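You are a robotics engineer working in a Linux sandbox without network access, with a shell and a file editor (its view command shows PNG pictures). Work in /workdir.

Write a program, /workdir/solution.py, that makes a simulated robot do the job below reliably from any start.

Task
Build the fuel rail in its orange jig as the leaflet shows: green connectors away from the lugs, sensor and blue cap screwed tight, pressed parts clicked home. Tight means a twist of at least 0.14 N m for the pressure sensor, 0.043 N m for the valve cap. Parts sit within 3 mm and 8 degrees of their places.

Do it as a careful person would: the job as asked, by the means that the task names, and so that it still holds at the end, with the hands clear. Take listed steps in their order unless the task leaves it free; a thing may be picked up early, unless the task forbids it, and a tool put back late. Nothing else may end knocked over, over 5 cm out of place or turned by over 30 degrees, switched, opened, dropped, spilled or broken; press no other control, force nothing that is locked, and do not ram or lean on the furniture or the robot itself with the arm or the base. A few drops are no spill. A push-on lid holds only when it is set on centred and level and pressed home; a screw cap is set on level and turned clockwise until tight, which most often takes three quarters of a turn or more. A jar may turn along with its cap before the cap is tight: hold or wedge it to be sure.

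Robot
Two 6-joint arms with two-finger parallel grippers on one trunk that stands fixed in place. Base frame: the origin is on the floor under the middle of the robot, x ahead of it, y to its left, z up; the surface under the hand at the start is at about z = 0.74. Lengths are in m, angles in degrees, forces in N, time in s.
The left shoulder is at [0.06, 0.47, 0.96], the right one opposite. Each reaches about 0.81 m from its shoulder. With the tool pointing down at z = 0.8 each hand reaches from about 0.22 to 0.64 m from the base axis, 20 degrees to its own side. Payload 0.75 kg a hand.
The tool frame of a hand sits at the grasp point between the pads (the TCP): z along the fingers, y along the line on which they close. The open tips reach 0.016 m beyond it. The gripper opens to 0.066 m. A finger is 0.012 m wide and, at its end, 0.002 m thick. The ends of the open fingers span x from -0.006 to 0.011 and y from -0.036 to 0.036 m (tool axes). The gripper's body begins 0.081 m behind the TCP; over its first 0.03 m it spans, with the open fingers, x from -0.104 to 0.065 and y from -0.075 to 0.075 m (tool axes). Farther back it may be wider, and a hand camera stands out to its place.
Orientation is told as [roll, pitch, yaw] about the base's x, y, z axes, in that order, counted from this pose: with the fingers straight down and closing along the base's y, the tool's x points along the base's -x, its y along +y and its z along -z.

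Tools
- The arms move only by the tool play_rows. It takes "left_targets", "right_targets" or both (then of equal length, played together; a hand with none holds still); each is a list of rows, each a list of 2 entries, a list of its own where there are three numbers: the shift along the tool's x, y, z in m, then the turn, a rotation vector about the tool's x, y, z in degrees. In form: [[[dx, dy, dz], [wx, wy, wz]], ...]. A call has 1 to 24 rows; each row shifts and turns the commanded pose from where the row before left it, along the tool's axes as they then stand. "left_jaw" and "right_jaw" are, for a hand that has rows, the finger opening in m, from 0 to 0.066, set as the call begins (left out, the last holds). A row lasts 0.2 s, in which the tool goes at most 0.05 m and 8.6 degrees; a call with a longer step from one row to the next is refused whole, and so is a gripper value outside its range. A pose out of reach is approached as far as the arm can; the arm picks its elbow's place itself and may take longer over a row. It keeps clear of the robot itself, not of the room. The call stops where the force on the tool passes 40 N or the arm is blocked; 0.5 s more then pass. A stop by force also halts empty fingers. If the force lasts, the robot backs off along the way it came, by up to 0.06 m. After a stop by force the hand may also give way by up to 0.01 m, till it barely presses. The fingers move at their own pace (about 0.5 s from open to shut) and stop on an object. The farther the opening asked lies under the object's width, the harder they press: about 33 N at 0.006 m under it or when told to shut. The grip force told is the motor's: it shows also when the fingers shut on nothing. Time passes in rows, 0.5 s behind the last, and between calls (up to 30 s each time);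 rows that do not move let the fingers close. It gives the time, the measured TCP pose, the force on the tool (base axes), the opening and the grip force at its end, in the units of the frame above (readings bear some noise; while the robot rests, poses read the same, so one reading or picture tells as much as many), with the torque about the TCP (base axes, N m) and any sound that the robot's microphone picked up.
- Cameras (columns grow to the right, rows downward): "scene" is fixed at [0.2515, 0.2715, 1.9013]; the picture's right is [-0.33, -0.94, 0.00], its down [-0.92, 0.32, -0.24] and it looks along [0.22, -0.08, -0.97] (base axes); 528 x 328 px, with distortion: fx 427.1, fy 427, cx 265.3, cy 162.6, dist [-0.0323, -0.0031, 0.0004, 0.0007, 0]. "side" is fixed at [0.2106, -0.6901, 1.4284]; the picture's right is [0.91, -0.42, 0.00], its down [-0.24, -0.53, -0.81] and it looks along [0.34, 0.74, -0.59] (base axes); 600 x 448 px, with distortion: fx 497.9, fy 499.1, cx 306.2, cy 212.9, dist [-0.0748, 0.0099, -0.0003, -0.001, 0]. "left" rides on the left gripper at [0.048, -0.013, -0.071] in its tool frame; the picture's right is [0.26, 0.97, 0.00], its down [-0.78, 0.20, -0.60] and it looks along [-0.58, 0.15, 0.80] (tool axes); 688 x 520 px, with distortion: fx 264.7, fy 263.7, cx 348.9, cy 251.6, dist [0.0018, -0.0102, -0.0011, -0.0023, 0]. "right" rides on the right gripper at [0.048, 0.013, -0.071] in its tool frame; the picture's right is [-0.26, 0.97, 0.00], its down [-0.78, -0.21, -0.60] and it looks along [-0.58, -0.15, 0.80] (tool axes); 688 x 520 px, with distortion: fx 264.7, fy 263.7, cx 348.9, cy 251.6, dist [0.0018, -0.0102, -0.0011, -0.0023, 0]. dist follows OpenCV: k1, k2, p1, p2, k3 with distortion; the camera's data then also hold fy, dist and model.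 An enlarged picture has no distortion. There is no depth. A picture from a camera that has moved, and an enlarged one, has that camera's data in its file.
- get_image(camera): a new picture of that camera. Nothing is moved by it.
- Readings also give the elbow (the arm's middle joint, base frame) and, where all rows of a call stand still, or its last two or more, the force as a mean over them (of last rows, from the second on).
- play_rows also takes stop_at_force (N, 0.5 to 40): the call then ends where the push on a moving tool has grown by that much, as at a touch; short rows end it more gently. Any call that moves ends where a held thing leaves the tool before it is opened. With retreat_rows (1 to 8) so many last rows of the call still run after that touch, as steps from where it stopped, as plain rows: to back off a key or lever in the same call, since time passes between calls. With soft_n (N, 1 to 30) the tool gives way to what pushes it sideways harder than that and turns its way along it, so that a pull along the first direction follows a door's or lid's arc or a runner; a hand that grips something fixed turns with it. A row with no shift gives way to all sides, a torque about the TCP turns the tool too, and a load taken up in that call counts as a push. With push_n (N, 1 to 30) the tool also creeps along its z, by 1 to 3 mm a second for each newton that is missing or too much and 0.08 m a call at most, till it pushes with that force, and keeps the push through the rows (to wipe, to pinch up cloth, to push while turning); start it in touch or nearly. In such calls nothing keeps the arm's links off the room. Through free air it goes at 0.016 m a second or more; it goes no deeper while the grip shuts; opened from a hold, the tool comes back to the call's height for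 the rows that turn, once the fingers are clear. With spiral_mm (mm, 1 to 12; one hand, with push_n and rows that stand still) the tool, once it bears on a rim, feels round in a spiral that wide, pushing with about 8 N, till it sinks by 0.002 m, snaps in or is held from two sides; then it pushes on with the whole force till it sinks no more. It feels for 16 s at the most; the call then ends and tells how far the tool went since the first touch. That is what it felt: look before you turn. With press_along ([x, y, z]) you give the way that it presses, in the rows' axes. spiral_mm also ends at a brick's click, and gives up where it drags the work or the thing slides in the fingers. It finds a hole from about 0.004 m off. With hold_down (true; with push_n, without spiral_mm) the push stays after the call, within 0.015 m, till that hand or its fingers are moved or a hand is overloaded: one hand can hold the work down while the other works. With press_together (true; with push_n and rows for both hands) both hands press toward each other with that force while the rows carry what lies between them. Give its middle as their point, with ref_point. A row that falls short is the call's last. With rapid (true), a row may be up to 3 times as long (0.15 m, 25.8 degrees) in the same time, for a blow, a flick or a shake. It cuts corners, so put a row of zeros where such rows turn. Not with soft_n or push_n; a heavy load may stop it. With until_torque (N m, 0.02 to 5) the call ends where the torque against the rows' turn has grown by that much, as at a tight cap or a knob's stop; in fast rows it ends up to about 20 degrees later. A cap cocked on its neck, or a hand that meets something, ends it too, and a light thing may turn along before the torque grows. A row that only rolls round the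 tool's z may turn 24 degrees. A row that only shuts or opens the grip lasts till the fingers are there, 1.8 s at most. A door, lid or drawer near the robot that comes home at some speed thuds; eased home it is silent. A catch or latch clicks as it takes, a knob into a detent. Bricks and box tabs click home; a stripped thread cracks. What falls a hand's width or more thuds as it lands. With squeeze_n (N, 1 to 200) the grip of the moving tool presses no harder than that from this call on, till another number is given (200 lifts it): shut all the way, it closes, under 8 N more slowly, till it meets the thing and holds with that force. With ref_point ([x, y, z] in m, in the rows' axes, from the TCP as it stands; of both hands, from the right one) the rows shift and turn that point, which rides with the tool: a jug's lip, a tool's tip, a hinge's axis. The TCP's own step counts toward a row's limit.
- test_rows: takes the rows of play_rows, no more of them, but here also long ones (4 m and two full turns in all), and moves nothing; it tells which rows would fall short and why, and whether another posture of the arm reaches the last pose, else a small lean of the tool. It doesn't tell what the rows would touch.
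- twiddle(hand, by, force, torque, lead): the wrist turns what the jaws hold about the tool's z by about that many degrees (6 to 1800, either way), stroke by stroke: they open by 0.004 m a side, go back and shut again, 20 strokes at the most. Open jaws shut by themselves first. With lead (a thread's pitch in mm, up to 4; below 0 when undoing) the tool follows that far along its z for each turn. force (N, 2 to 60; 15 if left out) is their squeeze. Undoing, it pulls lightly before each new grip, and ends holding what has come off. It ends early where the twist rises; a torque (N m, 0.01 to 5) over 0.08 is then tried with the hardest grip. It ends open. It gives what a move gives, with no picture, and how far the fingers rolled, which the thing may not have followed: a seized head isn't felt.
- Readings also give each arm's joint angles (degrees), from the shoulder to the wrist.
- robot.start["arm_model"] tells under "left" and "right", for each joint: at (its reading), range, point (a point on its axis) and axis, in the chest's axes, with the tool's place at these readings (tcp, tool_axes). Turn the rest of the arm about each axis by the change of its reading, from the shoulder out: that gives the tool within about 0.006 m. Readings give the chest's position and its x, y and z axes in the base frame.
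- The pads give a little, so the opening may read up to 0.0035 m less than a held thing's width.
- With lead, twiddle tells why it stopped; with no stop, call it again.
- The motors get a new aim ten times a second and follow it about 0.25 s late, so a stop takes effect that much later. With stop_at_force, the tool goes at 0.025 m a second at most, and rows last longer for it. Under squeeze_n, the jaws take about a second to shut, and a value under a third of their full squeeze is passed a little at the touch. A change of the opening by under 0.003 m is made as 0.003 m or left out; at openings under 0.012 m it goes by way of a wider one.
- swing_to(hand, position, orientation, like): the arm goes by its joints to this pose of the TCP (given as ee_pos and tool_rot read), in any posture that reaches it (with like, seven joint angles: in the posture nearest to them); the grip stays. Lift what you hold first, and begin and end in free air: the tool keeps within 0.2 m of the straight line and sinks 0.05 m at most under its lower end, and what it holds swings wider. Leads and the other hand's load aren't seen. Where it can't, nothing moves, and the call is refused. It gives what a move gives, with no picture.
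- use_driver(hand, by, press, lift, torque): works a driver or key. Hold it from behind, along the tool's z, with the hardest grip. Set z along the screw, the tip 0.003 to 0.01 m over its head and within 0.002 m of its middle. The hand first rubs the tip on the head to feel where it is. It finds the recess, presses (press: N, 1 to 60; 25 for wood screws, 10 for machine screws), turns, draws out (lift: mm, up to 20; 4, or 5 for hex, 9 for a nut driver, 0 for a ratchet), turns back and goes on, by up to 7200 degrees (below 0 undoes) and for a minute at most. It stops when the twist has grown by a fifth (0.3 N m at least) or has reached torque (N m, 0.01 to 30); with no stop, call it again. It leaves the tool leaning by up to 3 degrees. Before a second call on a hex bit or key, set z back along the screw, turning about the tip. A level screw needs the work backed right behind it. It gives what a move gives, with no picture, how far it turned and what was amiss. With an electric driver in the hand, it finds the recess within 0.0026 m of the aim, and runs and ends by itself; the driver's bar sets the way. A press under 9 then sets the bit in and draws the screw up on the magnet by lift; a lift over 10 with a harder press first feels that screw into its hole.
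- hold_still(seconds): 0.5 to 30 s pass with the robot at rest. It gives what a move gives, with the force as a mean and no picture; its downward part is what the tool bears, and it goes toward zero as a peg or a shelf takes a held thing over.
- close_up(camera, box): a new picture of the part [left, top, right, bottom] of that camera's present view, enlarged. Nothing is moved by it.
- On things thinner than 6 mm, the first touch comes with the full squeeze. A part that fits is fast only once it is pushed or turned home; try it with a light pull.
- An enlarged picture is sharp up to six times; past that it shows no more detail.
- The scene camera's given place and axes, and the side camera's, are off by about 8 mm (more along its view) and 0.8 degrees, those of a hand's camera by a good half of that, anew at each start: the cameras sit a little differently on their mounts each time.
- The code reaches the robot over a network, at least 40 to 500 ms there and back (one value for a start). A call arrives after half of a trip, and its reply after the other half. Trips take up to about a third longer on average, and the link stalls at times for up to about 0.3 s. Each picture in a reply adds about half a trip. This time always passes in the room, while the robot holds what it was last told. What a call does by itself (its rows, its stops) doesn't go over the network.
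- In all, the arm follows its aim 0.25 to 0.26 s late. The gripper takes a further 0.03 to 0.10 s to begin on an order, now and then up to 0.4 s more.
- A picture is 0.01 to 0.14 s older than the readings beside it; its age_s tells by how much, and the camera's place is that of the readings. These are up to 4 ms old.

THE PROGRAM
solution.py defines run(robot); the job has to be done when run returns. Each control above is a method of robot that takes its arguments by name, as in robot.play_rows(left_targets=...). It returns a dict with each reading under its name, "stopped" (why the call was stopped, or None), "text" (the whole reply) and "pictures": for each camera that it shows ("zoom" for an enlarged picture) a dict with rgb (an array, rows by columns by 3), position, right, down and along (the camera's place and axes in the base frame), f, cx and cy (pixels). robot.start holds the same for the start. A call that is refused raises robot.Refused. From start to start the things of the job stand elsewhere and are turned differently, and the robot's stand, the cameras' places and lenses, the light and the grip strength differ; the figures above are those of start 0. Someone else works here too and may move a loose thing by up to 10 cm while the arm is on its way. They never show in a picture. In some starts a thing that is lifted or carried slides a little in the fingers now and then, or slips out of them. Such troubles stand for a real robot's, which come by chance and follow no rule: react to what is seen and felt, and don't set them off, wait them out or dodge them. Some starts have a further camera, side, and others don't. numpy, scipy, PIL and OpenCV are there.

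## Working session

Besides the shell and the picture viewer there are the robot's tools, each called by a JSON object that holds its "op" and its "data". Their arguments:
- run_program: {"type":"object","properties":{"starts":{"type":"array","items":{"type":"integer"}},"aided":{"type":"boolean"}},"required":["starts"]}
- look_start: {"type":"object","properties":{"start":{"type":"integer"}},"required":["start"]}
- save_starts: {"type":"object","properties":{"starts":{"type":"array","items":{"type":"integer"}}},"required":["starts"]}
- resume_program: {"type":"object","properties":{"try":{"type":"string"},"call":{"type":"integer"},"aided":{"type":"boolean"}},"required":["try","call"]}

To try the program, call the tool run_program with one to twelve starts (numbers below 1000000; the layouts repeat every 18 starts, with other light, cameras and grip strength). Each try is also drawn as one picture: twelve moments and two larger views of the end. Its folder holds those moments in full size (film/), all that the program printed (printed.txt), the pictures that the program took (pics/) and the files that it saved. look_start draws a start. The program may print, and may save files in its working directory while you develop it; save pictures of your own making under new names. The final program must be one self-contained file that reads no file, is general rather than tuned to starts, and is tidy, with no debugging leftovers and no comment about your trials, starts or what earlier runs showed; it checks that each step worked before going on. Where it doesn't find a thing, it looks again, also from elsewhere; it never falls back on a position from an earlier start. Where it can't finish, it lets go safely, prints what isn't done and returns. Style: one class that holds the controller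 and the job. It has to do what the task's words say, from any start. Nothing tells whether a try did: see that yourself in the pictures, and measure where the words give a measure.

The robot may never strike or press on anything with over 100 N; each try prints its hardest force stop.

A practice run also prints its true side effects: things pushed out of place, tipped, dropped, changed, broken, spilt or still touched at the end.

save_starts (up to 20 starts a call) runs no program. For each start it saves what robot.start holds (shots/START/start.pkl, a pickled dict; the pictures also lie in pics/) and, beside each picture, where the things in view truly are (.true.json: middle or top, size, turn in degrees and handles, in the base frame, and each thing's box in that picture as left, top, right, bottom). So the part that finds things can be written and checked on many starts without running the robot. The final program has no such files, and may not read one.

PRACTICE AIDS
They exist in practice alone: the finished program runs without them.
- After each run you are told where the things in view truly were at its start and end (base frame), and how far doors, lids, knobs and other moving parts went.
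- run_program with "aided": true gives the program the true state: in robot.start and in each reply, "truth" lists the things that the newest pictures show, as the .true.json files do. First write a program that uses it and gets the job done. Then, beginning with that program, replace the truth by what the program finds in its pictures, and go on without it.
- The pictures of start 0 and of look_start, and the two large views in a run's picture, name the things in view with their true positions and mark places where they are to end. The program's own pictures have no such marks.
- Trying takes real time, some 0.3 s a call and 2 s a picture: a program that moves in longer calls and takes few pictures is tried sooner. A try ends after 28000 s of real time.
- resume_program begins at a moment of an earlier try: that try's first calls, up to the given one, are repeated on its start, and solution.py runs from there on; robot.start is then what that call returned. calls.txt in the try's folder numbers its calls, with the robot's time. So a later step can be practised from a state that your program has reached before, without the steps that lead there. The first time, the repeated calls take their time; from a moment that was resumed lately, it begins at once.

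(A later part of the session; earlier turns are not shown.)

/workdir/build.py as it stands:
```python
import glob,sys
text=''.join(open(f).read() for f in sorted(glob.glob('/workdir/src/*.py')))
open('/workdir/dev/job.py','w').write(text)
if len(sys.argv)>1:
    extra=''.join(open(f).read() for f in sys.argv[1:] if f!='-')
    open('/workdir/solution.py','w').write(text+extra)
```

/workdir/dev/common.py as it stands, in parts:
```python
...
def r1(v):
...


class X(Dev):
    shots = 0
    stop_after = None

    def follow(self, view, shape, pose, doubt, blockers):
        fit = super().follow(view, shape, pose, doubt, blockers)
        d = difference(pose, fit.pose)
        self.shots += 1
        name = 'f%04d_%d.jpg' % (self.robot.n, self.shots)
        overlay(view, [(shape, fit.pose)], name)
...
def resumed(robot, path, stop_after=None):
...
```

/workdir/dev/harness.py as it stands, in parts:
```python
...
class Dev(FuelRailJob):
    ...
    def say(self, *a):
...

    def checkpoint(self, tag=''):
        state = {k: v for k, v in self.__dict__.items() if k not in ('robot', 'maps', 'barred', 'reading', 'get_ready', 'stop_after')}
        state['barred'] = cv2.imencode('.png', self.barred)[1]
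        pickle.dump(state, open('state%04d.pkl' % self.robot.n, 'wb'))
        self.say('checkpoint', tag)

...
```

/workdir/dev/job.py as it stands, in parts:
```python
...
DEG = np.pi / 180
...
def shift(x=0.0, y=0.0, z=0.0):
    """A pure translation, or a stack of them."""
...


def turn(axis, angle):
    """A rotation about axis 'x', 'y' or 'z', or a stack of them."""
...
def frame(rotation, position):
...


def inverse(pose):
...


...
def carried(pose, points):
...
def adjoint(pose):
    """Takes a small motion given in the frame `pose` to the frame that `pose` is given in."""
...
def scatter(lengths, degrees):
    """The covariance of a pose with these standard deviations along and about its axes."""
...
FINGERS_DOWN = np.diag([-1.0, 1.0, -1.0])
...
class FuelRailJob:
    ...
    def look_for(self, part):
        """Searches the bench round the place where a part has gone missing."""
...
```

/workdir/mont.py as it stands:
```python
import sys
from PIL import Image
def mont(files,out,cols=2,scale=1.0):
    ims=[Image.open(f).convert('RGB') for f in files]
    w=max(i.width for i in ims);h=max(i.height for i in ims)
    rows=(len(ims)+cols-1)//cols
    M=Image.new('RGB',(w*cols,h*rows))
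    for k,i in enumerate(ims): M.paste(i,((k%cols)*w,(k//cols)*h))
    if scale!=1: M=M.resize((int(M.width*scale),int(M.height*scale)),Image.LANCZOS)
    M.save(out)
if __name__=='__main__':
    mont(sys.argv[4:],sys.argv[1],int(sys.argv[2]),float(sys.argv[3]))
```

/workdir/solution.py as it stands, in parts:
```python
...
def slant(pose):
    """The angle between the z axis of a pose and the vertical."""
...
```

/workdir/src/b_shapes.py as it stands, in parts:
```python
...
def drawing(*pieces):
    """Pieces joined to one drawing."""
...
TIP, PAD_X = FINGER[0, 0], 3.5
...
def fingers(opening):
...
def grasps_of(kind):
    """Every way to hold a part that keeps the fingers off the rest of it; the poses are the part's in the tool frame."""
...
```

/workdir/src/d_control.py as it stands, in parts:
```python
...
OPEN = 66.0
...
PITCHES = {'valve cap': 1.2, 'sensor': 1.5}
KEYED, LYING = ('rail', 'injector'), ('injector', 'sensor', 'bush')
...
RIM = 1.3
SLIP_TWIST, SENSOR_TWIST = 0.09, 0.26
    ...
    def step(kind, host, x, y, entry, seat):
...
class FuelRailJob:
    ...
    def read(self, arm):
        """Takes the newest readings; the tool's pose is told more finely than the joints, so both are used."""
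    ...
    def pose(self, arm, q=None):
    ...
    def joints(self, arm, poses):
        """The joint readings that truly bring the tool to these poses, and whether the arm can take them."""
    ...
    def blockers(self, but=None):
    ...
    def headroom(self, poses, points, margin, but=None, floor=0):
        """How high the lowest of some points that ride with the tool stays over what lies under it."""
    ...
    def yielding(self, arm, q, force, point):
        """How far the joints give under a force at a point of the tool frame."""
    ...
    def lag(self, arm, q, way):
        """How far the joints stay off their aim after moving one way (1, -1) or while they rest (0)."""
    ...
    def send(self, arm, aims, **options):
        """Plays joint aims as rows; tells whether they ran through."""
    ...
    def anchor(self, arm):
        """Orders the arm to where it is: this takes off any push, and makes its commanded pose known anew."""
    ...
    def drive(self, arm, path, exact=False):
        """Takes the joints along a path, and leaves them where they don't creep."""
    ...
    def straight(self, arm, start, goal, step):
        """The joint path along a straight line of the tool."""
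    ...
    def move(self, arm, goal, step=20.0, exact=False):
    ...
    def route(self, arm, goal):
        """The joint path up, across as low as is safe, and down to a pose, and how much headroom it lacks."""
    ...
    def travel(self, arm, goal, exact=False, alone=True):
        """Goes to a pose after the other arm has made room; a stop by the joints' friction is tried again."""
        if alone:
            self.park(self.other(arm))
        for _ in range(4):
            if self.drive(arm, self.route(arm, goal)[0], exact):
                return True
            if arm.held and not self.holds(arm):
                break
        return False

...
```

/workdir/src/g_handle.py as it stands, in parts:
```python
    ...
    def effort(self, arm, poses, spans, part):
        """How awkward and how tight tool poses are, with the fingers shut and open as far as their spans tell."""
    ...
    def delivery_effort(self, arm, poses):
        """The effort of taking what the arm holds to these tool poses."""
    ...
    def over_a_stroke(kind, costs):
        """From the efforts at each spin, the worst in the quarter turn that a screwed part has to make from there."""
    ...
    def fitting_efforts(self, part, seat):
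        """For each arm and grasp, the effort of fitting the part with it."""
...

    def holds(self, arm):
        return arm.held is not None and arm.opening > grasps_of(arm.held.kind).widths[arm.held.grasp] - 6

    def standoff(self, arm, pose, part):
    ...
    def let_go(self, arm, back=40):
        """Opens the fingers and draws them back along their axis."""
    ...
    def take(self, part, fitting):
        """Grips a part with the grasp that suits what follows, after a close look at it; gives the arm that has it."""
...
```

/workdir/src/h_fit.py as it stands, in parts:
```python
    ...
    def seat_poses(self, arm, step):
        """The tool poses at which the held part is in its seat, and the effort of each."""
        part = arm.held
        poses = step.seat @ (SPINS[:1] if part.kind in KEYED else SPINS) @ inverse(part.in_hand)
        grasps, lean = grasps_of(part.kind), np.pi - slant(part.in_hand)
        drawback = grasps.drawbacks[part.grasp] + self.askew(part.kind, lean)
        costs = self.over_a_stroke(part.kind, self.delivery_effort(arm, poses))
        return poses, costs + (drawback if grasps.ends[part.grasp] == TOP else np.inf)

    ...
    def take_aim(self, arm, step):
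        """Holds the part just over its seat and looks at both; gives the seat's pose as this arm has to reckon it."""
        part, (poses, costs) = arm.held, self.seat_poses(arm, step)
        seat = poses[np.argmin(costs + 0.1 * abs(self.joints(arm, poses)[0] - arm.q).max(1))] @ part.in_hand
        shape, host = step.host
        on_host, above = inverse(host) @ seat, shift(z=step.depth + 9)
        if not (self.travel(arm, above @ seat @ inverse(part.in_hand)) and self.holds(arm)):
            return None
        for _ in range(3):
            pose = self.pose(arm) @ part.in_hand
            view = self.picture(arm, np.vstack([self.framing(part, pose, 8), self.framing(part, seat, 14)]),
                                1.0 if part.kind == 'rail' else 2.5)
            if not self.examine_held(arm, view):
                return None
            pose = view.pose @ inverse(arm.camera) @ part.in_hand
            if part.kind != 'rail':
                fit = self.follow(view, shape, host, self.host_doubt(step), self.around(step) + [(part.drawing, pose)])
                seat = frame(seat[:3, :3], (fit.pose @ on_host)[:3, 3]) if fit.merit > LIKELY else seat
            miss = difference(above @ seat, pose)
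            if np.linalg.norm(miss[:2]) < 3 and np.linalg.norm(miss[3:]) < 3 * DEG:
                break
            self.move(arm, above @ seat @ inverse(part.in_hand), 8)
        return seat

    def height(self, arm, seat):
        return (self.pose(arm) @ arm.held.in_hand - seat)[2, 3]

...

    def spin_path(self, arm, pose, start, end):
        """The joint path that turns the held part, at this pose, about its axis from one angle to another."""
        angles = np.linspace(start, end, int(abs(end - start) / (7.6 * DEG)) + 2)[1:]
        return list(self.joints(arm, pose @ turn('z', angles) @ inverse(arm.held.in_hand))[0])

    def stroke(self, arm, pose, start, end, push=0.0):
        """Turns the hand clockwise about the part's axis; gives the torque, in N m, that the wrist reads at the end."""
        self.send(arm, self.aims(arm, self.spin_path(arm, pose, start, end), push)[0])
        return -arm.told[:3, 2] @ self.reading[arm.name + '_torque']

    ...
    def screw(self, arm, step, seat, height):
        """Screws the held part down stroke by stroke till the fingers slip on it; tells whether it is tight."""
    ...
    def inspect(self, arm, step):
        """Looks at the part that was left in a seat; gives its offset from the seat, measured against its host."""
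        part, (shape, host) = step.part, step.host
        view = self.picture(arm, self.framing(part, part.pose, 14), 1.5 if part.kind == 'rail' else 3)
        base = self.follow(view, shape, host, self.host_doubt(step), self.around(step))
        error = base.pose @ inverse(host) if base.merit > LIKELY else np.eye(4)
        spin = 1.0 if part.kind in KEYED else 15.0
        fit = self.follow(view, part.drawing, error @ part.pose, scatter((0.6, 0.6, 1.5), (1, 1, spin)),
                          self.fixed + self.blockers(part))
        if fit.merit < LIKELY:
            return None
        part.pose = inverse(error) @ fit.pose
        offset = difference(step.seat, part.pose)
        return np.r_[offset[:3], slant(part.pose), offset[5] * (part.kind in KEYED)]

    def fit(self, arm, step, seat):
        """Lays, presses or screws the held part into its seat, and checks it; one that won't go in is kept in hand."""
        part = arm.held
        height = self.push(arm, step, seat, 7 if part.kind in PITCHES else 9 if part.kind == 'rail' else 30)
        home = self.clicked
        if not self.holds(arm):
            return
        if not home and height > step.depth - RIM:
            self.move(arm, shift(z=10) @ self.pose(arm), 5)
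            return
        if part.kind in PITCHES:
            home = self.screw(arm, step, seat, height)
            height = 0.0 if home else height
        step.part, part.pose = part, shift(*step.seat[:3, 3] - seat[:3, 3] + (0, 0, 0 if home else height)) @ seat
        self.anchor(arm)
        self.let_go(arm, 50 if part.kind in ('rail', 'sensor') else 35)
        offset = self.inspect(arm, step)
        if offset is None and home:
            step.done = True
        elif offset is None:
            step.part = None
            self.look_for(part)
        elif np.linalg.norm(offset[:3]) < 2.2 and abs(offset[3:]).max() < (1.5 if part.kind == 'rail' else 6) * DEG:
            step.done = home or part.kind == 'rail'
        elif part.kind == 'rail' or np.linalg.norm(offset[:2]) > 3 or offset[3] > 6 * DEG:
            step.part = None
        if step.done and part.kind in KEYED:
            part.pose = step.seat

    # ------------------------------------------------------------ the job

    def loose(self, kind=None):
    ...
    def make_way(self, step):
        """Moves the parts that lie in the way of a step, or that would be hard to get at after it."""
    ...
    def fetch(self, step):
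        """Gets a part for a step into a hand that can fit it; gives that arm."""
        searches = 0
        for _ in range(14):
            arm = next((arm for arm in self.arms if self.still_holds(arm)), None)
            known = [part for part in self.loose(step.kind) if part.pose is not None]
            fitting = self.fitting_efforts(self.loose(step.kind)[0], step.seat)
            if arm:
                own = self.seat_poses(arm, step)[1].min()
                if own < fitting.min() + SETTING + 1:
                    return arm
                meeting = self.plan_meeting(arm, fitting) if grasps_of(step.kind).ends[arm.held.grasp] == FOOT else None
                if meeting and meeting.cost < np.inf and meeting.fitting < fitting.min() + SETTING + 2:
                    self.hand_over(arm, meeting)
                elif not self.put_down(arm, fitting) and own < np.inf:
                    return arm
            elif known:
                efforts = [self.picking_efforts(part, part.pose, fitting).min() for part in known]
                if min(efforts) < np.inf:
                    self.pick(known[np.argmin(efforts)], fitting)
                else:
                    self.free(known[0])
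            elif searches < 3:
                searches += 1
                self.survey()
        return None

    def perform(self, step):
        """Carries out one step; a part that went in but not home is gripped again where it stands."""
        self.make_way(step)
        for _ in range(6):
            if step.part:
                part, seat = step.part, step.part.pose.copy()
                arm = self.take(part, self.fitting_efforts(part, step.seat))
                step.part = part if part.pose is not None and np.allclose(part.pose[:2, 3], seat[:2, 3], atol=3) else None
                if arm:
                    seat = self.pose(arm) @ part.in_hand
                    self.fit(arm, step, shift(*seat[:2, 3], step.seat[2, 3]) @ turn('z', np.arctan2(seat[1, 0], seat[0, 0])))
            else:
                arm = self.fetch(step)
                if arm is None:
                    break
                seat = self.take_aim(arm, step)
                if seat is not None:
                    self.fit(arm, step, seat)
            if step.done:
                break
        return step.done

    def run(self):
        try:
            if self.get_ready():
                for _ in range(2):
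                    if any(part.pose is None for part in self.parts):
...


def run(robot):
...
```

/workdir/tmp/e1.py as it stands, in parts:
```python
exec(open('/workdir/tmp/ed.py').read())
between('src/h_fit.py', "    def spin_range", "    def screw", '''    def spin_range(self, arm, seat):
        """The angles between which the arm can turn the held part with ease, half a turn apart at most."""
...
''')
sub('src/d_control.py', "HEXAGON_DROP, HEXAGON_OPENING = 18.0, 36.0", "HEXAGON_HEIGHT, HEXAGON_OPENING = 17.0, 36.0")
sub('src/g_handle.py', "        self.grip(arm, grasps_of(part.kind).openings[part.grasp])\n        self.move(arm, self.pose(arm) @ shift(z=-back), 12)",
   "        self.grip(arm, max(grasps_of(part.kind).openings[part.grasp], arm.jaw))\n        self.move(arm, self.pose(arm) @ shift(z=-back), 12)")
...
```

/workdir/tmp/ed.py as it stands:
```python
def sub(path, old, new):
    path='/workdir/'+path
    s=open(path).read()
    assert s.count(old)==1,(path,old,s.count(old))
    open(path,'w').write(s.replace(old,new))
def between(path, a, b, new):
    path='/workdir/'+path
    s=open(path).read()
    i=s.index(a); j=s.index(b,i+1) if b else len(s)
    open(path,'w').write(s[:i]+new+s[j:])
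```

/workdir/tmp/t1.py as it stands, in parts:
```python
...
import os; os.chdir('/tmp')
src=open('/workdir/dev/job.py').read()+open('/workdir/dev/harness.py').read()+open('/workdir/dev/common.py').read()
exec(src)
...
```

```bash
cd /workdir; cat > tmp/e2.py <<'E'
exec(open('/workdir/tmp/ed.py').read())
B,D,G,H='src/b_shapes.py','src/d_control.py','src/g_handle.py','src/h_fit.py'
sub(H,"costs = self.over_a_stroke(part.kind, self.delivery_effort(arm, poses))","costs = self.over_a_stroke(part.kind, self.delivery_effort(arm, shift(z=1.2 * step.short) @ poses))")
sub(H,"on_host, above = inverse(host) @ seat, shift(z=step.depth + 9)","on_host, above = inverse(host) @ seat, shift(z=max(step.depth, step.short) + 9)")
between(H,"    def height(self","    def spin_path",'''    def miss(self, arm, goal, point):
        """How far a point of the tool frame is from where it would be with the tool at the goal."""
        return carried(self.pose(arm), point) - carried(goal, point)

    def bear(self, arm, goal, point, force):
        """Pushes down at a point of the tool frame with about this force, along the line that leads to the goal."""
        q, lower = self.joints(arm, shift(z=self.miss(arm, goal, point)[2] - np.array([0, 3])) @ goal)[0]
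        way = np.sign(lower - arm.q) * (abs(lower - arm.q) > 0.05 * DEG)
        self.send(arm, [q - self.lag(arm, q, way) + self.yielding(arm, q, (0, 0, -force), point)] * 3)

    def push(self, arm, goal, point, depth, most):
        """Feeds down the last stretch to the goal with a rising force, till it clicks; gives the height that is left."""
        force, self.clicked = 3.0, False
        if self.miss(arm, goal, point)[2] > depth + 2:
            self.move(arm, shift(z=depth + 2) @ goal, 3, True)
        height = self.miss(arm, goal, point)[2]
        while force <= (most if height < depth - RIM else 11) and height > -4 and not (self.clicked or self.slipped(arm)):
            self.bear(arm, goal, point, force)
            before, height = height, self.miss(arm, goal, point)[2]
            force += 0 if before - height > 1 else 2 if force < 9 else 3
        self.anchor(arm)
        return height

    def lower(self, arm, seat):
        """Brings the held part as far down its seat's axis as the fingers have room, and truly over the middle."""
        point = arm.held.in_hand[:3, 3]
        poses = shift(z=np.arange(0, 35, 0.5)) @ seat @ inverse(arm.held.in_hand)
        goal = poses[np.argmax(self.headroom(poses, fingers(arm.opening + 1.2), 1) > 0.8)]
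        for attempt in range(8):
            self.drive(arm, self.straight(arm, shift(z=8) @ goal, goal, 2), True)
            if np.linalg.norm(self.miss(arm, goal, point) * (1, 1, 0.2)) < 0.5 + 0.08 * attempt:
                break
            self.move(arm, shift(z=8) @ goal)

''')
between(H,"    def fit(self","    # ------------------------------------------------------------ the job",'''    def check(self, arm, step, home):
        """Decides from a look at it whether a step is done, or its part is to be pressed again, or has gone astray."""
        part, offset = step.part, self.inspect(arm, step)
        if offset is None and home:
            step.done = True
        elif offset is None:
            step.part = None
            self.look_for(part)
        elif np.linalg.norm(offset[:3]) < 2.2 and abs(offset[3:]).max() < (1.5 if part.kind == 'rail' else 6) * DEG:
            step.done = home or part.kind == 'rail'
        elif part.kind == 'rail' or np.linalg.norm(offset[:2]) > 3 or offset[3] > 12 * DEG:
            step.part = None
        if step.done and part.kind in KEYED:
            part.pose = step.seat

    def fit(self, arm, step, seat):
        """Lays, presses or screws the held part into its seat, and checks it; one that won't go in is kept in hand."""
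        part, home, height = arm.held, False, 2.0
        if step.short:
            self.lower(arm, seat)
        else:
            most = 7 if part.kind in PITCHES else 9 if part.kind == 'rail' else 30
            height = self.push(arm, seat @ inverse(part.in_hand), part.in_hand[:3, 3], step.depth, most)
            home = self.clicked
        if self.slipped(arm):
            return
        if not home and height > step.depth - RIM:
            self.move(arm, shift(z=10) @ self.pose(arm), 5)
            return
        if part.kind in PITCHES:
            home = self.screw(arm, step, seat, height)
            self.anchor(arm)
        step.part, part.pose = part, shift(*step.seat[:3, 3] - seat[:3, 3] + (0, 0, 0 if home else height)) @ seat
        self.let_go(arm, 50 if part.kind in ('rail', 'sensor') else 35)
        self.check(arm, step, home)

    def press(self, step):
        """Presses a part that stands loose in its seat home with the tip of one finger."""
        part, count = step.part, 1500
        top = carried(step.seat, (0, 0, part.drawing.corners[:, 2].max()))
        lean, heading, yaw = self.rng.uniform((0, -np.pi, -np.pi), (35 * DEG, np.pi, np.pi), (count, 3)).T
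        poses = turn('z', heading) @ turn('x', lean) @ turn('z', yaw) @ frame(FINGERS_DOWN, 0)
        points = np.c_[PAD_X + np.clip(-40 * poses[:, 2, 0], -4, 4), self.rng.choice((-1, 1), count) * (OPEN / 2 + 1),
                       np.full(count, TIP)]
        poses[:, :3, 3] = top - (poses[:, :3, :3] @ points[:, :, None])[:, :, 0]
        costs = np.array([self.effort(arm, poses, (OPEN, OPEN), part) + 8 * abs(poses[:, 2, 1]) +
                          0.3 * abs(self.joints(arm, poses)[0] - arm.q).max(1) for arm in self.arms])
        index, k = np.unravel_index(costs.argmin(), costs.shape)
        arm, depth = self.arms[index], (part.pose - step.seat)[2, 3] + 4
        arm.jaw = OPEN
        if costs.min() < np.inf and self.travel(arm, shift(z=depth + 15) @ poses[k]):
            self.push(arm, poses[k], points[k], depth, 36)
            self.move(arm, self.pose(arm) @ shift(z=-35), 12)
            self.check(arm, step, self.clicked)

''')
sub(H,"fitting = self.fitting_efforts(self.loose(step.kind)[0], step.seat)","fitting = self.fitting_efforts(self.loose(step.kind)[0], shift(z=step.short) @ step.seat)")
between(H,"    def perform(self","    def run(self",'''    def plan_release(self, step):
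        """How far over its seat a part has to be let go, where the fingers have no room to take it all the way."""
        part = self.loose(step.kind)[0]
        return min((self.fitting_efforts(part, shift(z=short) @ step.seat).min() + short + 2 * (short > 0), short)
                   for short in (np.arange(0, 26, 2) if step.kind == 'bush' else [0]))[1]

    def refit(self, step):
        """Grips a part again that stands in its seat but isn't home, and fits it from there."""
        part, seat = step.part, step.part.pose.copy()
        arm = self.take(part, self.fitting_efforts(part, step.seat))
        step.part = part if part.pose is not None and np.allclose(part.pose[:2, 3], seat[:2, 3], atol=3) else None
        if arm:
            seat = self.pose(arm) @ part.in_hand
            self.fit(arm, step, shift(*seat[:2, 3], step.seat[2, 3]) @ turn('z', np.arctan2(seat[1, 0], seat[0, 0])))

    def perform(self, step):
        """Carries out one step, in several attempts if need be; tells whether it is done."""
        self.make_way(step)
        step.short = self.plan_release(step)
        for _ in range(7):
            if step.part and step.kind in (*PITCHES, 'ring'):
                self.refit(step)
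            elif step.part:
                self.press(step)
            else:
                arm = self.fetch(step)
                if arm is None:
                    break
                seat = self.take_aim(arm, step)
                if seat is not None:
                    self.fit(arm, step, seat)
            if step.done:
                break
        return step.done

''')
sub(G,'''    def holds(self, arm):
        return arm.held is not None and arm.opening > grasps_of(arm.held.kind).widths[arm.held.grasp] - 6
''','''    def slipped(self, arm):
        """Whether the fingers have shut on nothing where they should hold a part."""
        return arm.held is not None and arm.opening < grasps_of(arm.held.kind).widths[arm.held.grasp] - 6
''')
E
python3 tmp/e2.py; grep -n "holds(" src/*.py
```

```text
src/d_control.py:395:            if arm.held and not self.holds(arm):
src/g_handle.py:180:    def still_holds(self, arm):
src/g_handle.py:182:        if arm.held and not self.holds(arm):
src/g_handle.py:193:        if pose is not None and self.travel(arm, shift(z=20) @ pose @ inverse(part.in_hand)) and self.holds(arm):
src/g_handle.py:204:        if not (self.travel(giver, meeting.pose) and self.holds(giver)):
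src/h_fit.py:31:        if not (self.travel(arm, above @ seat @ inverse(part.in_hand)) and self.holds(arm)):
src/h_fit.py:118:            slips = slips + 1 if twist > SLIP_TWIST and self.holds(arm) else 0
src/h_fit.py:226:            if self.still_holds(arm):
src/h_fit.py:262:            arm = next((arm for arm in self.arms if self.still_holds(arm)), None)
```

```bash
cd /workdir; cat > tmp/e2.py <<'E'
exec(open('/workdir/tmp/ed.py').read())
B,D,G,H='src/b_shapes.py','src/d_control.py','src/g_handle.py','src/h_fit.py'
sub(D,"            if arm.held and not self.holds(arm):\n                break\n        return False","            if self.slipped(arm):\n                break\n        return False")
sub(D,"""            if self.drive(arm, self.route(arm, goal)[0], exact):
                return True
            if self.slipped(arm):
                break
        return False""","""            arrived = self.drive(arm, self.route(arm, goal)[0], exact)
            if arrived or self.slipped(arm):
                return not self.slipped(arm)
        return False""")
sub(G,"if arm.held and not self.holds(arm):","if self.slipped(arm):")
sub(G,"pose @ inverse(part.in_hand)) and self.holds(arm):","pose @ inverse(part.in_hand)):")
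sub(G,"if not (self.travel(giver, meeting.pose) and self.holds(giver)):","if not self.travel(giver, meeting.pose):")
sub(H,"if not (self.travel(arm, above @ seat @ inverse(part.in_hand)) and self.holds(arm)):","if not self.travel(arm, above @ seat @ inverse(part.in_hand)):")
sub(H,"twist > SLIP_TWIST and self.holds(arm)","twist > SLIP_TWIST and not self.slipped(arm)")
between('dev/common.py',"    def bear(self","    def stroke(self",'''    def bear(self, arm, goal, point, force):
        if not self.trail:
            self.trail.append('at %s' % r1(self.miss(arm, goal, point)))
        super().bear(arm, goal, point, force)
        self.trail.append('%d:%.1f' % (force, self.miss(arm, goal, point)[2]))

    def push(self, arm, goal, point, depth, most):
        self.trail = []
        h = super().push(arm, goal, point, depth, most)
        self.say('  push', arm.name, ' '.join(self.trail), 'CLICK' if self.clicked else 'no click', r1(self.miss(arm, goal, point)), 'open %.1f' % arm.opening, 'q', (arm.q / DEG).round())
        return h

    def lower(self, arm, seat):
        super().lower(arm, seat)
        self.say('  lowered', r1((self.pose(arm) @ arm.held.in_hand - seat)[:3, 3]), 'tilt %.1f' % (slant(self.pose(arm) @ arm.held.in_hand) / DEG), 'q', (arm.q / DEG).round())

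    def plan_release(self, step):
        s = super().plan_release(step)
        if s:
            self.say('  short', s)
        return s

''')
E
python3 tmp/e2.py; cat > dev/exp10.py <<'E'


def trial(robot):
    resumed(robot, '/workdir/runs/027_start0/state0535.pkl', 'injector').run()
E
python3 build.py dev/harness.py dev/common.py dev/exp10.py; python3 -m pyflakes solution.py 2>/dev/null | head
```

```text
(no output)
```

{"op": "resume_program", "data": {"try": "027_start0", "call": 535}}

```text
start 0: the program ran to its end; ended at 1214 s after 51 calls; force stops 0; side effects: none; picture: runs/028_start0/film.png
truly, at the start (base frame, m): fuel rail middle [0.651, 0.078, 0.769], turned -92.0 degrees; cushion ring middle [0.419, 0.633, 0.745], turned -69.0 degrees; nozzle cap middle [0.299, 0.193, 0.749], turned 174.0 degrees; cushion ring middle [0.304, 0.501, 0.745], turned -59.0 degrees; nozzle cap middle [0.716, 0.389, 0.749], turned -104.0 degrees; cushion ring middle [0.407, 0.381, 0.745], turned 162.0 degrees; nozzle cap middle [0.467, 0.475, 0.749], turned -146.0 degrees; cushion ring middle [0.358, 0.268, 0.745], turned 109.0 degrees; nozzle cap middle [0.678, 0.458, 0.749], turned 116.0 degrees; fuel injector middle [0.4, 0.186, 0.748], turned 147.0 degrees; fuel injector middle [0.495, 0.054, 0.756], turned 116.0 degrees; fuel injector middle [0.597, 0.461, 0.748], turned 35.0 degrees; fuel injector middle [0.419, 0.126, 0.748], turned -84.0 degrees; pressure sensor middle [0.621, -0.342, 0.752], turned -95.0 degrees; pulse damper middle [0.577, 0.14, 0.756], turned -104.0 degrees; mounting bush middle [0.612, -0.294, 0.749], turned -178.0 degrees
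truly, at the end (base frame, m): fuel rail middle [0.519, 0.1, 0.795], turned -90.0 degrees; cushion ring middle [0.419, 0.633, 0.745], turned -69.0 degrees; nozzle cap middle [0.299, 0.193, 0.749], turned 174.0 degrees; cushion ring middle [0.304, 0.501, 0.745], turned -59.0 degrees; nozzle cap middle [0.716, 0.389, 0.749], turned -104.0 degrees; cushion ring middle [0.407, 0.381, 0.745], turned 162.0 degrees; nozzle cap middle [0.467, 0.475, 0.749], turned -146.0 degrees; cushion ring middle [0.358, 0.268, 0.745], turned 109.0 degrees; nozzle cap middle [0.678, 0.458, 0.749], turned 116.0 degrees; fuel injector middle [0.4, 0.186, 0.748], turned 147.0 degrees; fuel injector middle [0.391, 0.014, 0.748], turned 101.0 degrees; fuel injector middle [0.597, 0.461, 0.748], turned 35.0 degrees; fuel injector middle [0.419, 0.126, 0.748], turned -84.0 degrees; pressure sensor middle [0.505, 0.1, 0.808], turned 157.0 degrees; pulse damper middle [0.505, 0.007, 0.801], turned -76.0 degrees; mounting bush middle [0.531, 0.193, 0.779], turned -171.0 degrees
Not done: bush, injector, injector, injector, injector, ring, ring, ring, ring, nozzle cap, nozzle cap, nozzle cap, nozzle cap.
```

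```bash
cd /workdir; cut -c1-260 runs/028_start0/log.txt
```

```text
#535 t=0 cpu=1 STEP bush [93. 26.]
#535 t=0 cpu=7   short 18
#535 t=0 cpu=7 take bush [377.5  77.    9.6] tilt 91
#537 t=1102 cpu=8   follow bush f0537_59.jpg merit 0.80 [-0.6  0.3  0.1] [-0.5  0.3  0.4]
#540 t=1109 cpu=8   close_on right w 9.8 end 1 lean -90 open 8.3 [1.1 0.4] q [18. 56. 56.  4. 68. 44.]
#541 t=1111 cpu=8 meeting cost 14.9 fitting 12.6
#545 t=1122 cpu=8   follow bush f0545_60.jpg merit 0.79 [ 0.1 -1.1  0.8] [0.3 0.5 0.2]
#548 t=1129 cpu=8   close_on left w 17.8 end 0 lean -30 open 16.6 [ 1.4 -0.2] q [ 59.  33.  82.  24.  31. 103.]
#550 t=1133 cpu=8 handed [True, False] [16.6, 18.2]
#554 t=1147 cpu=9   follow bush f0554_61.jpg merit 0.82 [ 0.  -1.1  0.3] [ 0.2 -0.9  0.4]
#554 t=1147 cpu=9   follow rail f0554_62.jpg merit 0.00 [-0.1  0.1 -0. ] [-0. -0.  0.]
#568 t=1172 cpu=9   lowered [-0.2  0.4 19.4] tilt 0.3 q [  53.   63.   37.  -29.   63. -122.]
#571 t=1176 cpu=9   follow rail f0571_63.jpg merit 0.69 [-0.1 -0.2  0. ] [ 0. -0.  0.]
#571 t=1176 cpu=9   follow bush f0571_64.jpg merit 0.47 [-5.9  0.2 -0.3] [-0.2 -2.8  2.3]
#571 t=1176 cpu=9   inspect (array([-5.4,  0.1,  1.7]), array([ 2.8, -0. ]))
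#571 t=1176 cpu=10 SET ASIDE injector
#571 t=1176 cpu=10 take injector [ 72.4 -41.1  16.4] tilt 89
#573 t=1179 cpu=10   follow injector f0573_65.jpg merit 0.73 [ 0.3  0.5 -0. ] [ 1.2  0.1 -0.3]
#576 t=1185 cpu=10   close_on left w 16.7 end 1 lean -110 open 15.7 [ 0.1 -0.9] q [ 54.  52.  69. -29.  42. -82.]
#579 t=1193 cpu=12   follow injector f0579_66.jpg merit 0.47 [  5.6  -0.6 -13.7] [-22.6  -4.6  -8.3]
#584 t=1205 cpu=12 put down True [ 105.1 -147.2    8.6]
#584 t=1205 cpu=13 checkpoint bush FAILED
```

```bash
cd /workdir/runs/028_start0; python3 ../../mont.py ../../tmp/m.png 3 0.75 f0554_61.jpg f0554_62.jpg f0571_63.jpg f0571_64.jpg f0573_65.jpg f0579_66.jpg
```

```text
(no output)
```

View /workdir/tmp/m.png

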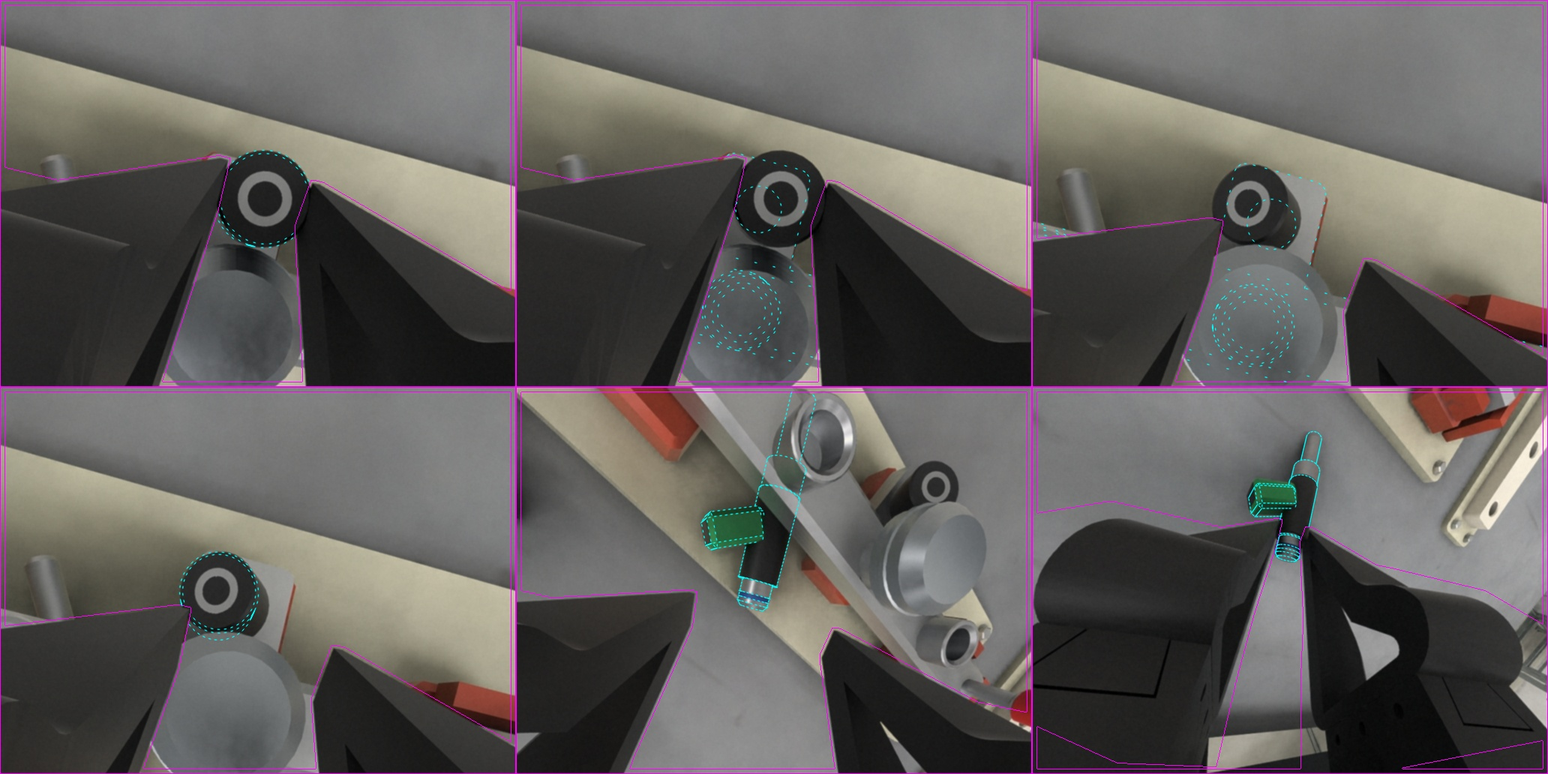

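```bash
cd /workdir; cat > tmp/e2.py <<'E'
exec(open('/workdir/tmp/ed.py').read())
B,D,G,H='src/b_shapes.py','src/d_control.py','src/g_handle.py','src/h_fit.py'
sub(H,"""        spin = 1.0 if part.kind in KEYED else 15.0
        fit = self.follow(view, part.drawing, error @ part.pose, scatter((0.6, 0.6, 1.5), (1, 1, spin)),
                          self.fixed + self.blockers(part))
""","""        lean, spin = 8.0 if step.short else 1.0, 1.0 if part.kind in KEYED else 15.0
        to_middle = adjoint(shift(z=5 - part.drawing.middle[2]))
        doubt = to_middle @ scatter((0.6, 0.6, 1.5), (lean, lean, spin)) @ to_middle.T
        fit = self.follow(view, part.drawing, error @ part.pose, doubt, self.fixed + self.blockers(part))
""")
sub(H,"np.linalg.norm(offset[:2]) > 3 or offset[3] > 12 * DEG:","np.linalg.norm(offset[:2]) > 4 or offset[3] > 35 * DEG:")
sub(H,"""        part, count = step.part, 1500
        top = carried(step.seat, (0, 0, part.drawing.corners[:, 2].max()))
""","""        part, count = step.part, 1500
        top, astray = [carried(pose, (0, 0, part.drawing.corners[:, 2].max())) for pose in (step.seat, part.pose)]
""")
sub(H,"""        arm, depth = self.arms[index], (part.pose - step.seat)[2, 3] + 4
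        arm.jaw = OPEN
        if costs.min() < np.inf and self.travel(arm, shift(z=depth + 15) @ poses[k]):
            self.push(arm, poses[k], points[k], depth, 36)
""","""        arm, touch = self.arms[index], shift(*astray - top) @ poses[k]
        arm.jaw = OPEN
        if costs.min() < np.inf and self.travel(arm, shift(z=15) @ touch):
            self.move(arm, shift(z=1) @ touch, 3, True)
            self.bear(arm, touch, points[k], 4)
            self.push(arm, poses[k], points[k], step.depth + 10, 36)
""")
E
python3 tmp/e2.py; cat > dev/exp10.py <<'E'


def trial(robot):
    job = resumed(robot, '/workdir/runs/028_start0/state0584.pkl', 'injector')
    step = job.steps[6]
    step.part = job.loose('bush')[0]
    step.short = 18
    step.part.pose = shift(z=2) @ step.seat
    arm = job.arms[0]
    g = grasps_of('bush')
    c = job.fitting_efforts(step.part, shift(z=30) @ step.seat)[0]
    poses = shift(z=60) @ step.seat @ inverse(g.poses)
    k = np.argmin(job.effort(arm, poses, g.spans, step.part))
    job.travel(arm, poses[k])
    job.check(arm, step, False)
    job.say(step.part is not None)
    job.make_way = lambda s: None
    job.plan_release = lambda s: 18 if s.kind == 'bush' else 0
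    job.run()
E
python3 build.py dev/harness.py dev/common.py dev/exp10.py
```

```text
(no output)
```

{"op": "resume_program", "data": {"try": "028_start0", "call": 584}}

```text
start 0: the program ran to its end; ended at 1228 s after 7 calls; force stops 0; side effects: none; picture: runs/029_start0/film.png
truly, at the start (base frame, m): fuel rail middle [0.651, 0.078, 0.769], turned -92.0 degrees; cushion ring middle [0.419, 0.633, 0.745], turned -69.0 degrees; nozzle cap middle [0.299, 0.193, 0.749], turned 174.0 degrees; cushion ring middle [0.304, 0.501, 0.745], turned -59.0 degrees; nozzle cap middle [0.716, 0.389, 0.749], turned -104.0 degrees; cushion ring middle [0.407, 0.381, 0.745], turned 162.0 degrees; nozzle cap middle [0.467, 0.475, 0.749], turned -146.0 degrees; cushion ring middle [0.358, 0.268, 0.745], turned 109.0 degrees; nozzle cap middle [0.678, 0.458, 0.749], turned 116.0 degrees; fuel injector middle [0.4, 0.186, 0.748], turned 147.0 degrees; fuel injector middle [0.495, 0.054, 0.756], turned 116.0 degrees; fuel injector middle [0.597, 0.461, 0.748], turned 35.0 degrees; fuel injector middle [0.419, 0.126, 0.748], turned -84.0 degrees; pressure sensor middle [0.621, -0.342, 0.752], turned -95.0 degrees; pulse damper middle [0.577, 0.14, 0.756], turned -104.0 degrees; mounting bush middle [0.612, -0.294, 0.749], turned -178.0 degrees
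truly, at the end (base frame, m): fuel rail middle [0.519, 0.1, 0.795], turned -90.0 degrees; cushion ring middle [0.419, 0.633, 0.745], turned -69.0 degrees; nozzle cap middle [0.299, 0.193, 0.749], turned 174.0 degrees; cushion ring middle [0.304, 0.501, 0.745], turned -59.0 degrees; nozzle cap middle [0.716, 0.389, 0.749], turned -104.0 degrees; cushion ring middle [0.407, 0.381, 0.745], turned 162.0 degrees; nozzle cap middle [0.467, 0.475, 0.749], turned -146.0 degrees; cushion ring middle [0.358, 0.268, 0.745], turned 109.0 degrees; nozzle cap middle [0.678, 0.458, 0.749], turned 116.0 degrees; fuel injector middle [0.4, 0.186, 0.748], turned 147.0 degrees; fuel injector middle [0.392, 0.015, 0.748], turned 101.0 degrees; fuel injector middle [0.597, 0.461, 0.748], turned 35.0 degrees; fuel injector middle [0.419, 0.126, 0.748], turned -84.0 degrees; pressure sensor middle [0.505, 0.1, 0.808], turned 157.0 degrees; pulse damper middle [0.505, 0.007, 0.801], turned -76.0 degrees; mounting bush middle [0.531, 0.193, 0.779], turned -171.0 degrees
EXCEPTION ~~~~~~~~^^^^^^
  File "solution.py", line 1855, in press
    self.bear(arm, touch, points[k], 4)
    ~~~~~~~~~^^^^^^^^^^^^^^^^^^^^^^^^^^
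  File "solution.py", line 2182, in bear
    if not self.trail:
           ^^^^^^^^^^
AttributeError: 'X' object has no attribute 'trail'. Did you mean: 'travel'?
```

```bash
cd /workdir; cut -c1-260 runs/029_start0/log.txt
```

```text
#586 t=1211 cpu=1   follow rail f0586_67.jpg merit 0.78 [0.2 0.6 0. ] [ 0.  -0.1  0. ]
#586 t=1211 cpu=1   follow bush f0586_68.jpg merit 0.80 [-0.2 -0.3 -0.8] [ 0.3 -0.1 -0.9]
#586 t=1211 cpu=1   inspect (array([-0.2, -0.2,  1.2]), array([ 0.4, -0. ]))
#586 t=1211 cpu=1 True
#586 t=1211 cpu=1 STEP bush [93. 26.]
Traceback (most recent call last):
  File "solution.py", line 2097, in run
    trial(robot)
    ~~~~~^^^^^^^
  File "solution.py", line 2262, in trial
    job.run()
    ~~~~~~~^^
  File "solution.py", line 1979, in run
    all(self.perform(step) for step in self.steps)
    ~~~^^^^^^^^^^^^^^^^^^^^^^^^^^^^^^^^^^^^^^^^^^^
  File "solution.py", line 1979, in <genexpr>
    all(self.perform(step) for step in self.steps)
        ~~~~~~~~~~~~^^^^^^
  File "solution.py", line 2225, in perform
    ok = super().perform(step)
  File "solution.py", line 1961, in perform
    self.press(step)
    ~~~~~~~~~~^^^^^^
  File "solution.py", line 1855, in press
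    self.bear(arm, touch, points[k], 4)
    ~~~~~~~~~^^^^^^^^^^^^^^^^^^^^^^^^^^
  File "solution.py", line 2182, in bear
    if not self.trail:
           ^^^^^^^^^^
AttributeError: 'X' object has no attribute 'trail'. Did you mean: 'travel'?
```

```bash
cd /workdir; sed -i 's/^    shots = 0$/    shots = 0\n    trail = []/' dev/common.py; python3 build.py dev/harness.py dev/common.py dev/exp10.py
```

```text
(no output)
```

{"op": "resume_program", "data": {"try": "028_start0", "call": 584}}

```text
start 0: the program ran to its end; ended at 1244 s after 18 calls; force stops 0; side effects: none; picture: runs/030_start0/film.png
truly, at the start (base frame, m): fuel rail middle [0.651, 0.078, 0.769], turned -92.0 degrees; cushion ring middle [0.419, 0.633, 0.745], turned -69.0 degrees; nozzle cap middle [0.299, 0.193, 0.749], turned 174.0 degrees; cushion ring middle [0.304, 0.501, 0.745], turned -59.0 degrees; nozzle cap middle [0.716, 0.389, 0.749], turned -104.0 degrees; cushion ring middle [0.407, 0.381, 0.745], turned 162.0 degrees; nozzle cap middle [0.467, 0.475, 0.749], turned -146.0 degrees; cushion ring middle [0.358, 0.268, 0.745], turned 109.0 degrees; nozzle cap middle [0.678, 0.458, 0.749], turned 116.0 degrees; fuel injector middle [0.4, 0.186, 0.748], turned 147.0 degrees; fuel injector middle [0.495, 0.054, 0.756], turned 116.0 degrees; fuel injector middle [0.597, 0.461, 0.748], turned 35.0 degrees; fuel injector middle [0.419, 0.126, 0.748], turned -84.0 degrees; pressure sensor middle [0.621, -0.342, 0.752], turned -95.0 degrees; pulse damper middle [0.577, 0.14, 0.756], turned -104.0 degrees; mounting bush middle [0.612, -0.294, 0.749], turned -178.0 degrees
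truly, at the end (base frame, m): fuel rail middle [0.519, 0.1, 0.795], turned -90.0 degrees; cushion ring middle [0.419, 0.633, 0.745], turned -69.0 degrees; nozzle cap middle [0.299, 0.193, 0.749], turned 174.0 degrees; cushion ring middle [0.304, 0.501, 0.745], turned -59.0 degrees; nozzle cap middle [0.716, 0.389, 0.749], turned -104.0 degrees; cushion ring middle [0.407, 0.381, 0.745], turned 162.0 degrees; nozzle cap middle [0.467, 0.475, 0.749], turned -146.0 degrees; cushion ring middle [0.358, 0.268, 0.745], turned 109.0 degrees; nozzle cap middle [0.678, 0.458, 0.749], turned 116.0 degrees; fuel injector middle [0.4, 0.186, 0.748], turned 147.0 degrees; fuel injector middle [0.392, 0.015, 0.748], turned 101.0 degrees; fuel injector middle [0.597, 0.461, 0.748], turned 35.0 degrees; fuel injector middle [0.419, 0.126, 0.748], turned -84.0 degrees; pressure sensor middle [0.505, 0.1, 0.808], turned 157.0 degrees; pulse damper middle [0.505, 0.007, 0.801], turned -76.0 degrees; mounting bush middle [0.531, 0.193, 0.779], turned -171.0 degrees
EXCEPTION ~~^^^^^^^^^^^^^^^^^^^^^^^^^^^^^^^^^^^^^^^^^^^^^^^^^^^
  File "solution.py", line 2059, in checkpoint
    pickle.dump(state, open('state%04d.pkl' % self.robot.n, 'wb'))
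    ~~~~~~~~~~~^^^^^^^^^^^^^^^^^^^^^^^^^^^^^^^^^^^^^^^^^^^^^^^^^^^
AttributeError: Can't get local object 'trial.<locals>.<lambda>'
```

```bash
cd /workdir; cut -c1-260 runs/030_start0/log.txt
```

```text
#586 t=1211 cpu=1   follow rail f0586_67.jpg merit 0.79 [0.2 0.6 0. ] [-0.  -0.1  0. ]
#586 t=1211 cpu=1   follow bush f0586_68.jpg merit 0.80 [-0.2 -0.3 -0.8] [ 0.5 -0.1 -0.4]
#586 t=1211 cpu=1   inspect (array([-0.2, -0.2,  1.2]), array([ 0.5, -0. ]))
#586 t=1211 cpu=1 True
#586 t=1211 cpu=1 STEP bush [93. 26.]
   #599 play_rows: heard: snap
#600 t=1242 cpu=1   push right at [ 1.9 -2.8  1.3] 3:1.3 5:1.2 7:1.1 9:1.0 12:1.0 15:0.9 18:0.1 CLICK [-0.2  0.  -0. ] open 65.9 q [ 45.  56.  53.  14.  45. -28.]
#602 t=1244 cpu=2   follow rail f0602_69.jpg merit 0.75 [-0.1  0.2  0.4] [-0.1 -0.1 -0. ]
#602 t=1244 cpu=2   follow bush f0602_70.jpg merit 0.84 [ 0.4 -0.  -1.5] [-0.3  0.2 -0.1]
#602 t=1244 cpu=2   inspect (array([ 0.2, -0.3, -0.3]), array([ 0.1, -0. ]))
Traceback (most recent call last):
  File "solution.py", line 2097, in run
    trial(robot)
    ~~~~~^^^^^^^
  File "solution.py", line 2263, in trial
    job.run()
    ~~~~~~~^^
  File "solution.py", line 1979, in run
    all(self.perform(step) for step in self.steps)
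    ~~~^^^^^^^^^^^^^^^^^^^^^^^^^^^^^^^^^^^^^^^^^^^
  File "solution.py", line 1979, in <genexpr>
    all(self.perform(step) for step in self.steps)
        ~~~~~~~~~~~~^^^^^^
  File "solution.py", line 2227, in perform
    self.checkpoint('%s %s' % (step.kind, 'DONE' if ok else 'FAILED'))
    ~~~~~~~~~~~~~~~^^^^^^^^^^^^^^^^^^^^^^^^^^^^^^^^^^^^^^^^^^^^^^^^^^^
  File "solution.py", line 2059, in checkpoint
    pickle.dump(state, open('state%04d.pkl' % self.robot.n, 'wb'))
    ~~~~~~~~~~~^^^^^^^^^^^^^^^^^^^^^^^^^^^^^^^^^^^^^^^^^^^^^^^^^^^
AttributeError: Can't get local object 'trial.<locals>.<lambda>'
```

```bash
cd /workdir; sed -i "s/if k not in ('robot', 'maps', 'barred', 'reading', 'get_ready', 'stop_after')}/if k not in ('robot', 'maps', 'barred', 'reading', 'stop_after') and not callable(v)}/" dev/harness.py; python3 build.py dev/harness.py dev/common.py dev/exp10.py
```

```text
(no output)
```

{"op": "resume_program", "data": {"try": "028_start0", "call": 584}}

```text
start 0: the program ran to its end; ended at 1331 s after 54 calls; force stops 0; side effects: none; picture: runs/031_start0/film.png
truly, at the start (base frame, m): fuel rail middle [0.651, 0.078, 0.769], turned -92.0 degrees; cushion ring middle [0.419, 0.633, 0.745], turned -69.0 degrees; nozzle cap middle [0.299, 0.193, 0.749], turned 174.0 degrees; cushion ring middle [0.304, 0.501, 0.745], turned -59.0 degrees; nozzle cap middle [0.716, 0.389, 0.749], turned -104.0 degrees; cushion ring middle [0.407, 0.381, 0.745], turned 162.0 degrees; nozzle cap middle [0.467, 0.475, 0.749], turned -146.0 degrees; cushion ring middle [0.358, 0.268, 0.745], turned 109.0 degrees; nozzle cap middle [0.678, 0.458, 0.749], turned 116.0 degrees; fuel injector middle [0.4, 0.186, 0.748], turned 147.0 degrees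; fuel injector middle [0.495, 0.054, 0.756], turned 116.0 degrees; fuel injector middle [0.597, 0.461, 0.748], turned 35.0 degrees; fuel injector middle [0.419, 0.126, 0.748], turned -84.0 degrees; pressure sensor middle [0.621, -0.342, 0.752], turned -95.0 degrees; pulse damper middle [0.577, 0.14, 0.756], turned -104.0 degrees; mounting bush middle [0.612, -0.294, 0.749], turned -178.0 degrees
truly, at the end (base frame, m): fuel rail middle [0.519, 0.1, 0.795], turned -90.0 degrees; cushion ring middle [0.419, 0.633, 0.745], turned -69.0 degrees; nozzle cap middle [0.299, 0.193, 0.749], turned 174.0 degrees; cushion ring middle [0.304, 0.501, 0.745], turned -59.0 degrees; nozzle cap middle [0.716, 0.389, 0.749], turned -104.0 degrees; cushion ring middle [0.407, 0.381, 0.745], turned 162.0 degrees; nozzle cap middle [0.467, 0.475, 0.749], turned -146.0 degrees; cushion ring middle [0.358, 0.268, 0.745], turned 109.0 degrees; nozzle cap middle [0.678, 0.458, 0.749], turned 116.0 degrees; fuel injector middle [0.4, 0.186, 0.748], turned 147.0 degrees; fuel injector middle [0.496, 0.239, 0.826], turned -90.0 degrees; fuel injector middle [0.597, 0.461, 0.748], turned 35.0 degrees; fuel injector middle [0.419, 0.126, 0.748], turned -84.0 degrees; pressure sensor middle [0.505, 0.1, 0.808], turned 157.0 degrees; pulse damper middle [0.505, 0.007, 0.801], turned -76.0 degrees; mounting bush middle [0.531, 0.193, 0.779], turned -171.0 degrees
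Not done: injector, injector, injector, ring, ring, ring, ring, nozzle cap, nozzle cap, nozzle cap, nozzle cap.
```

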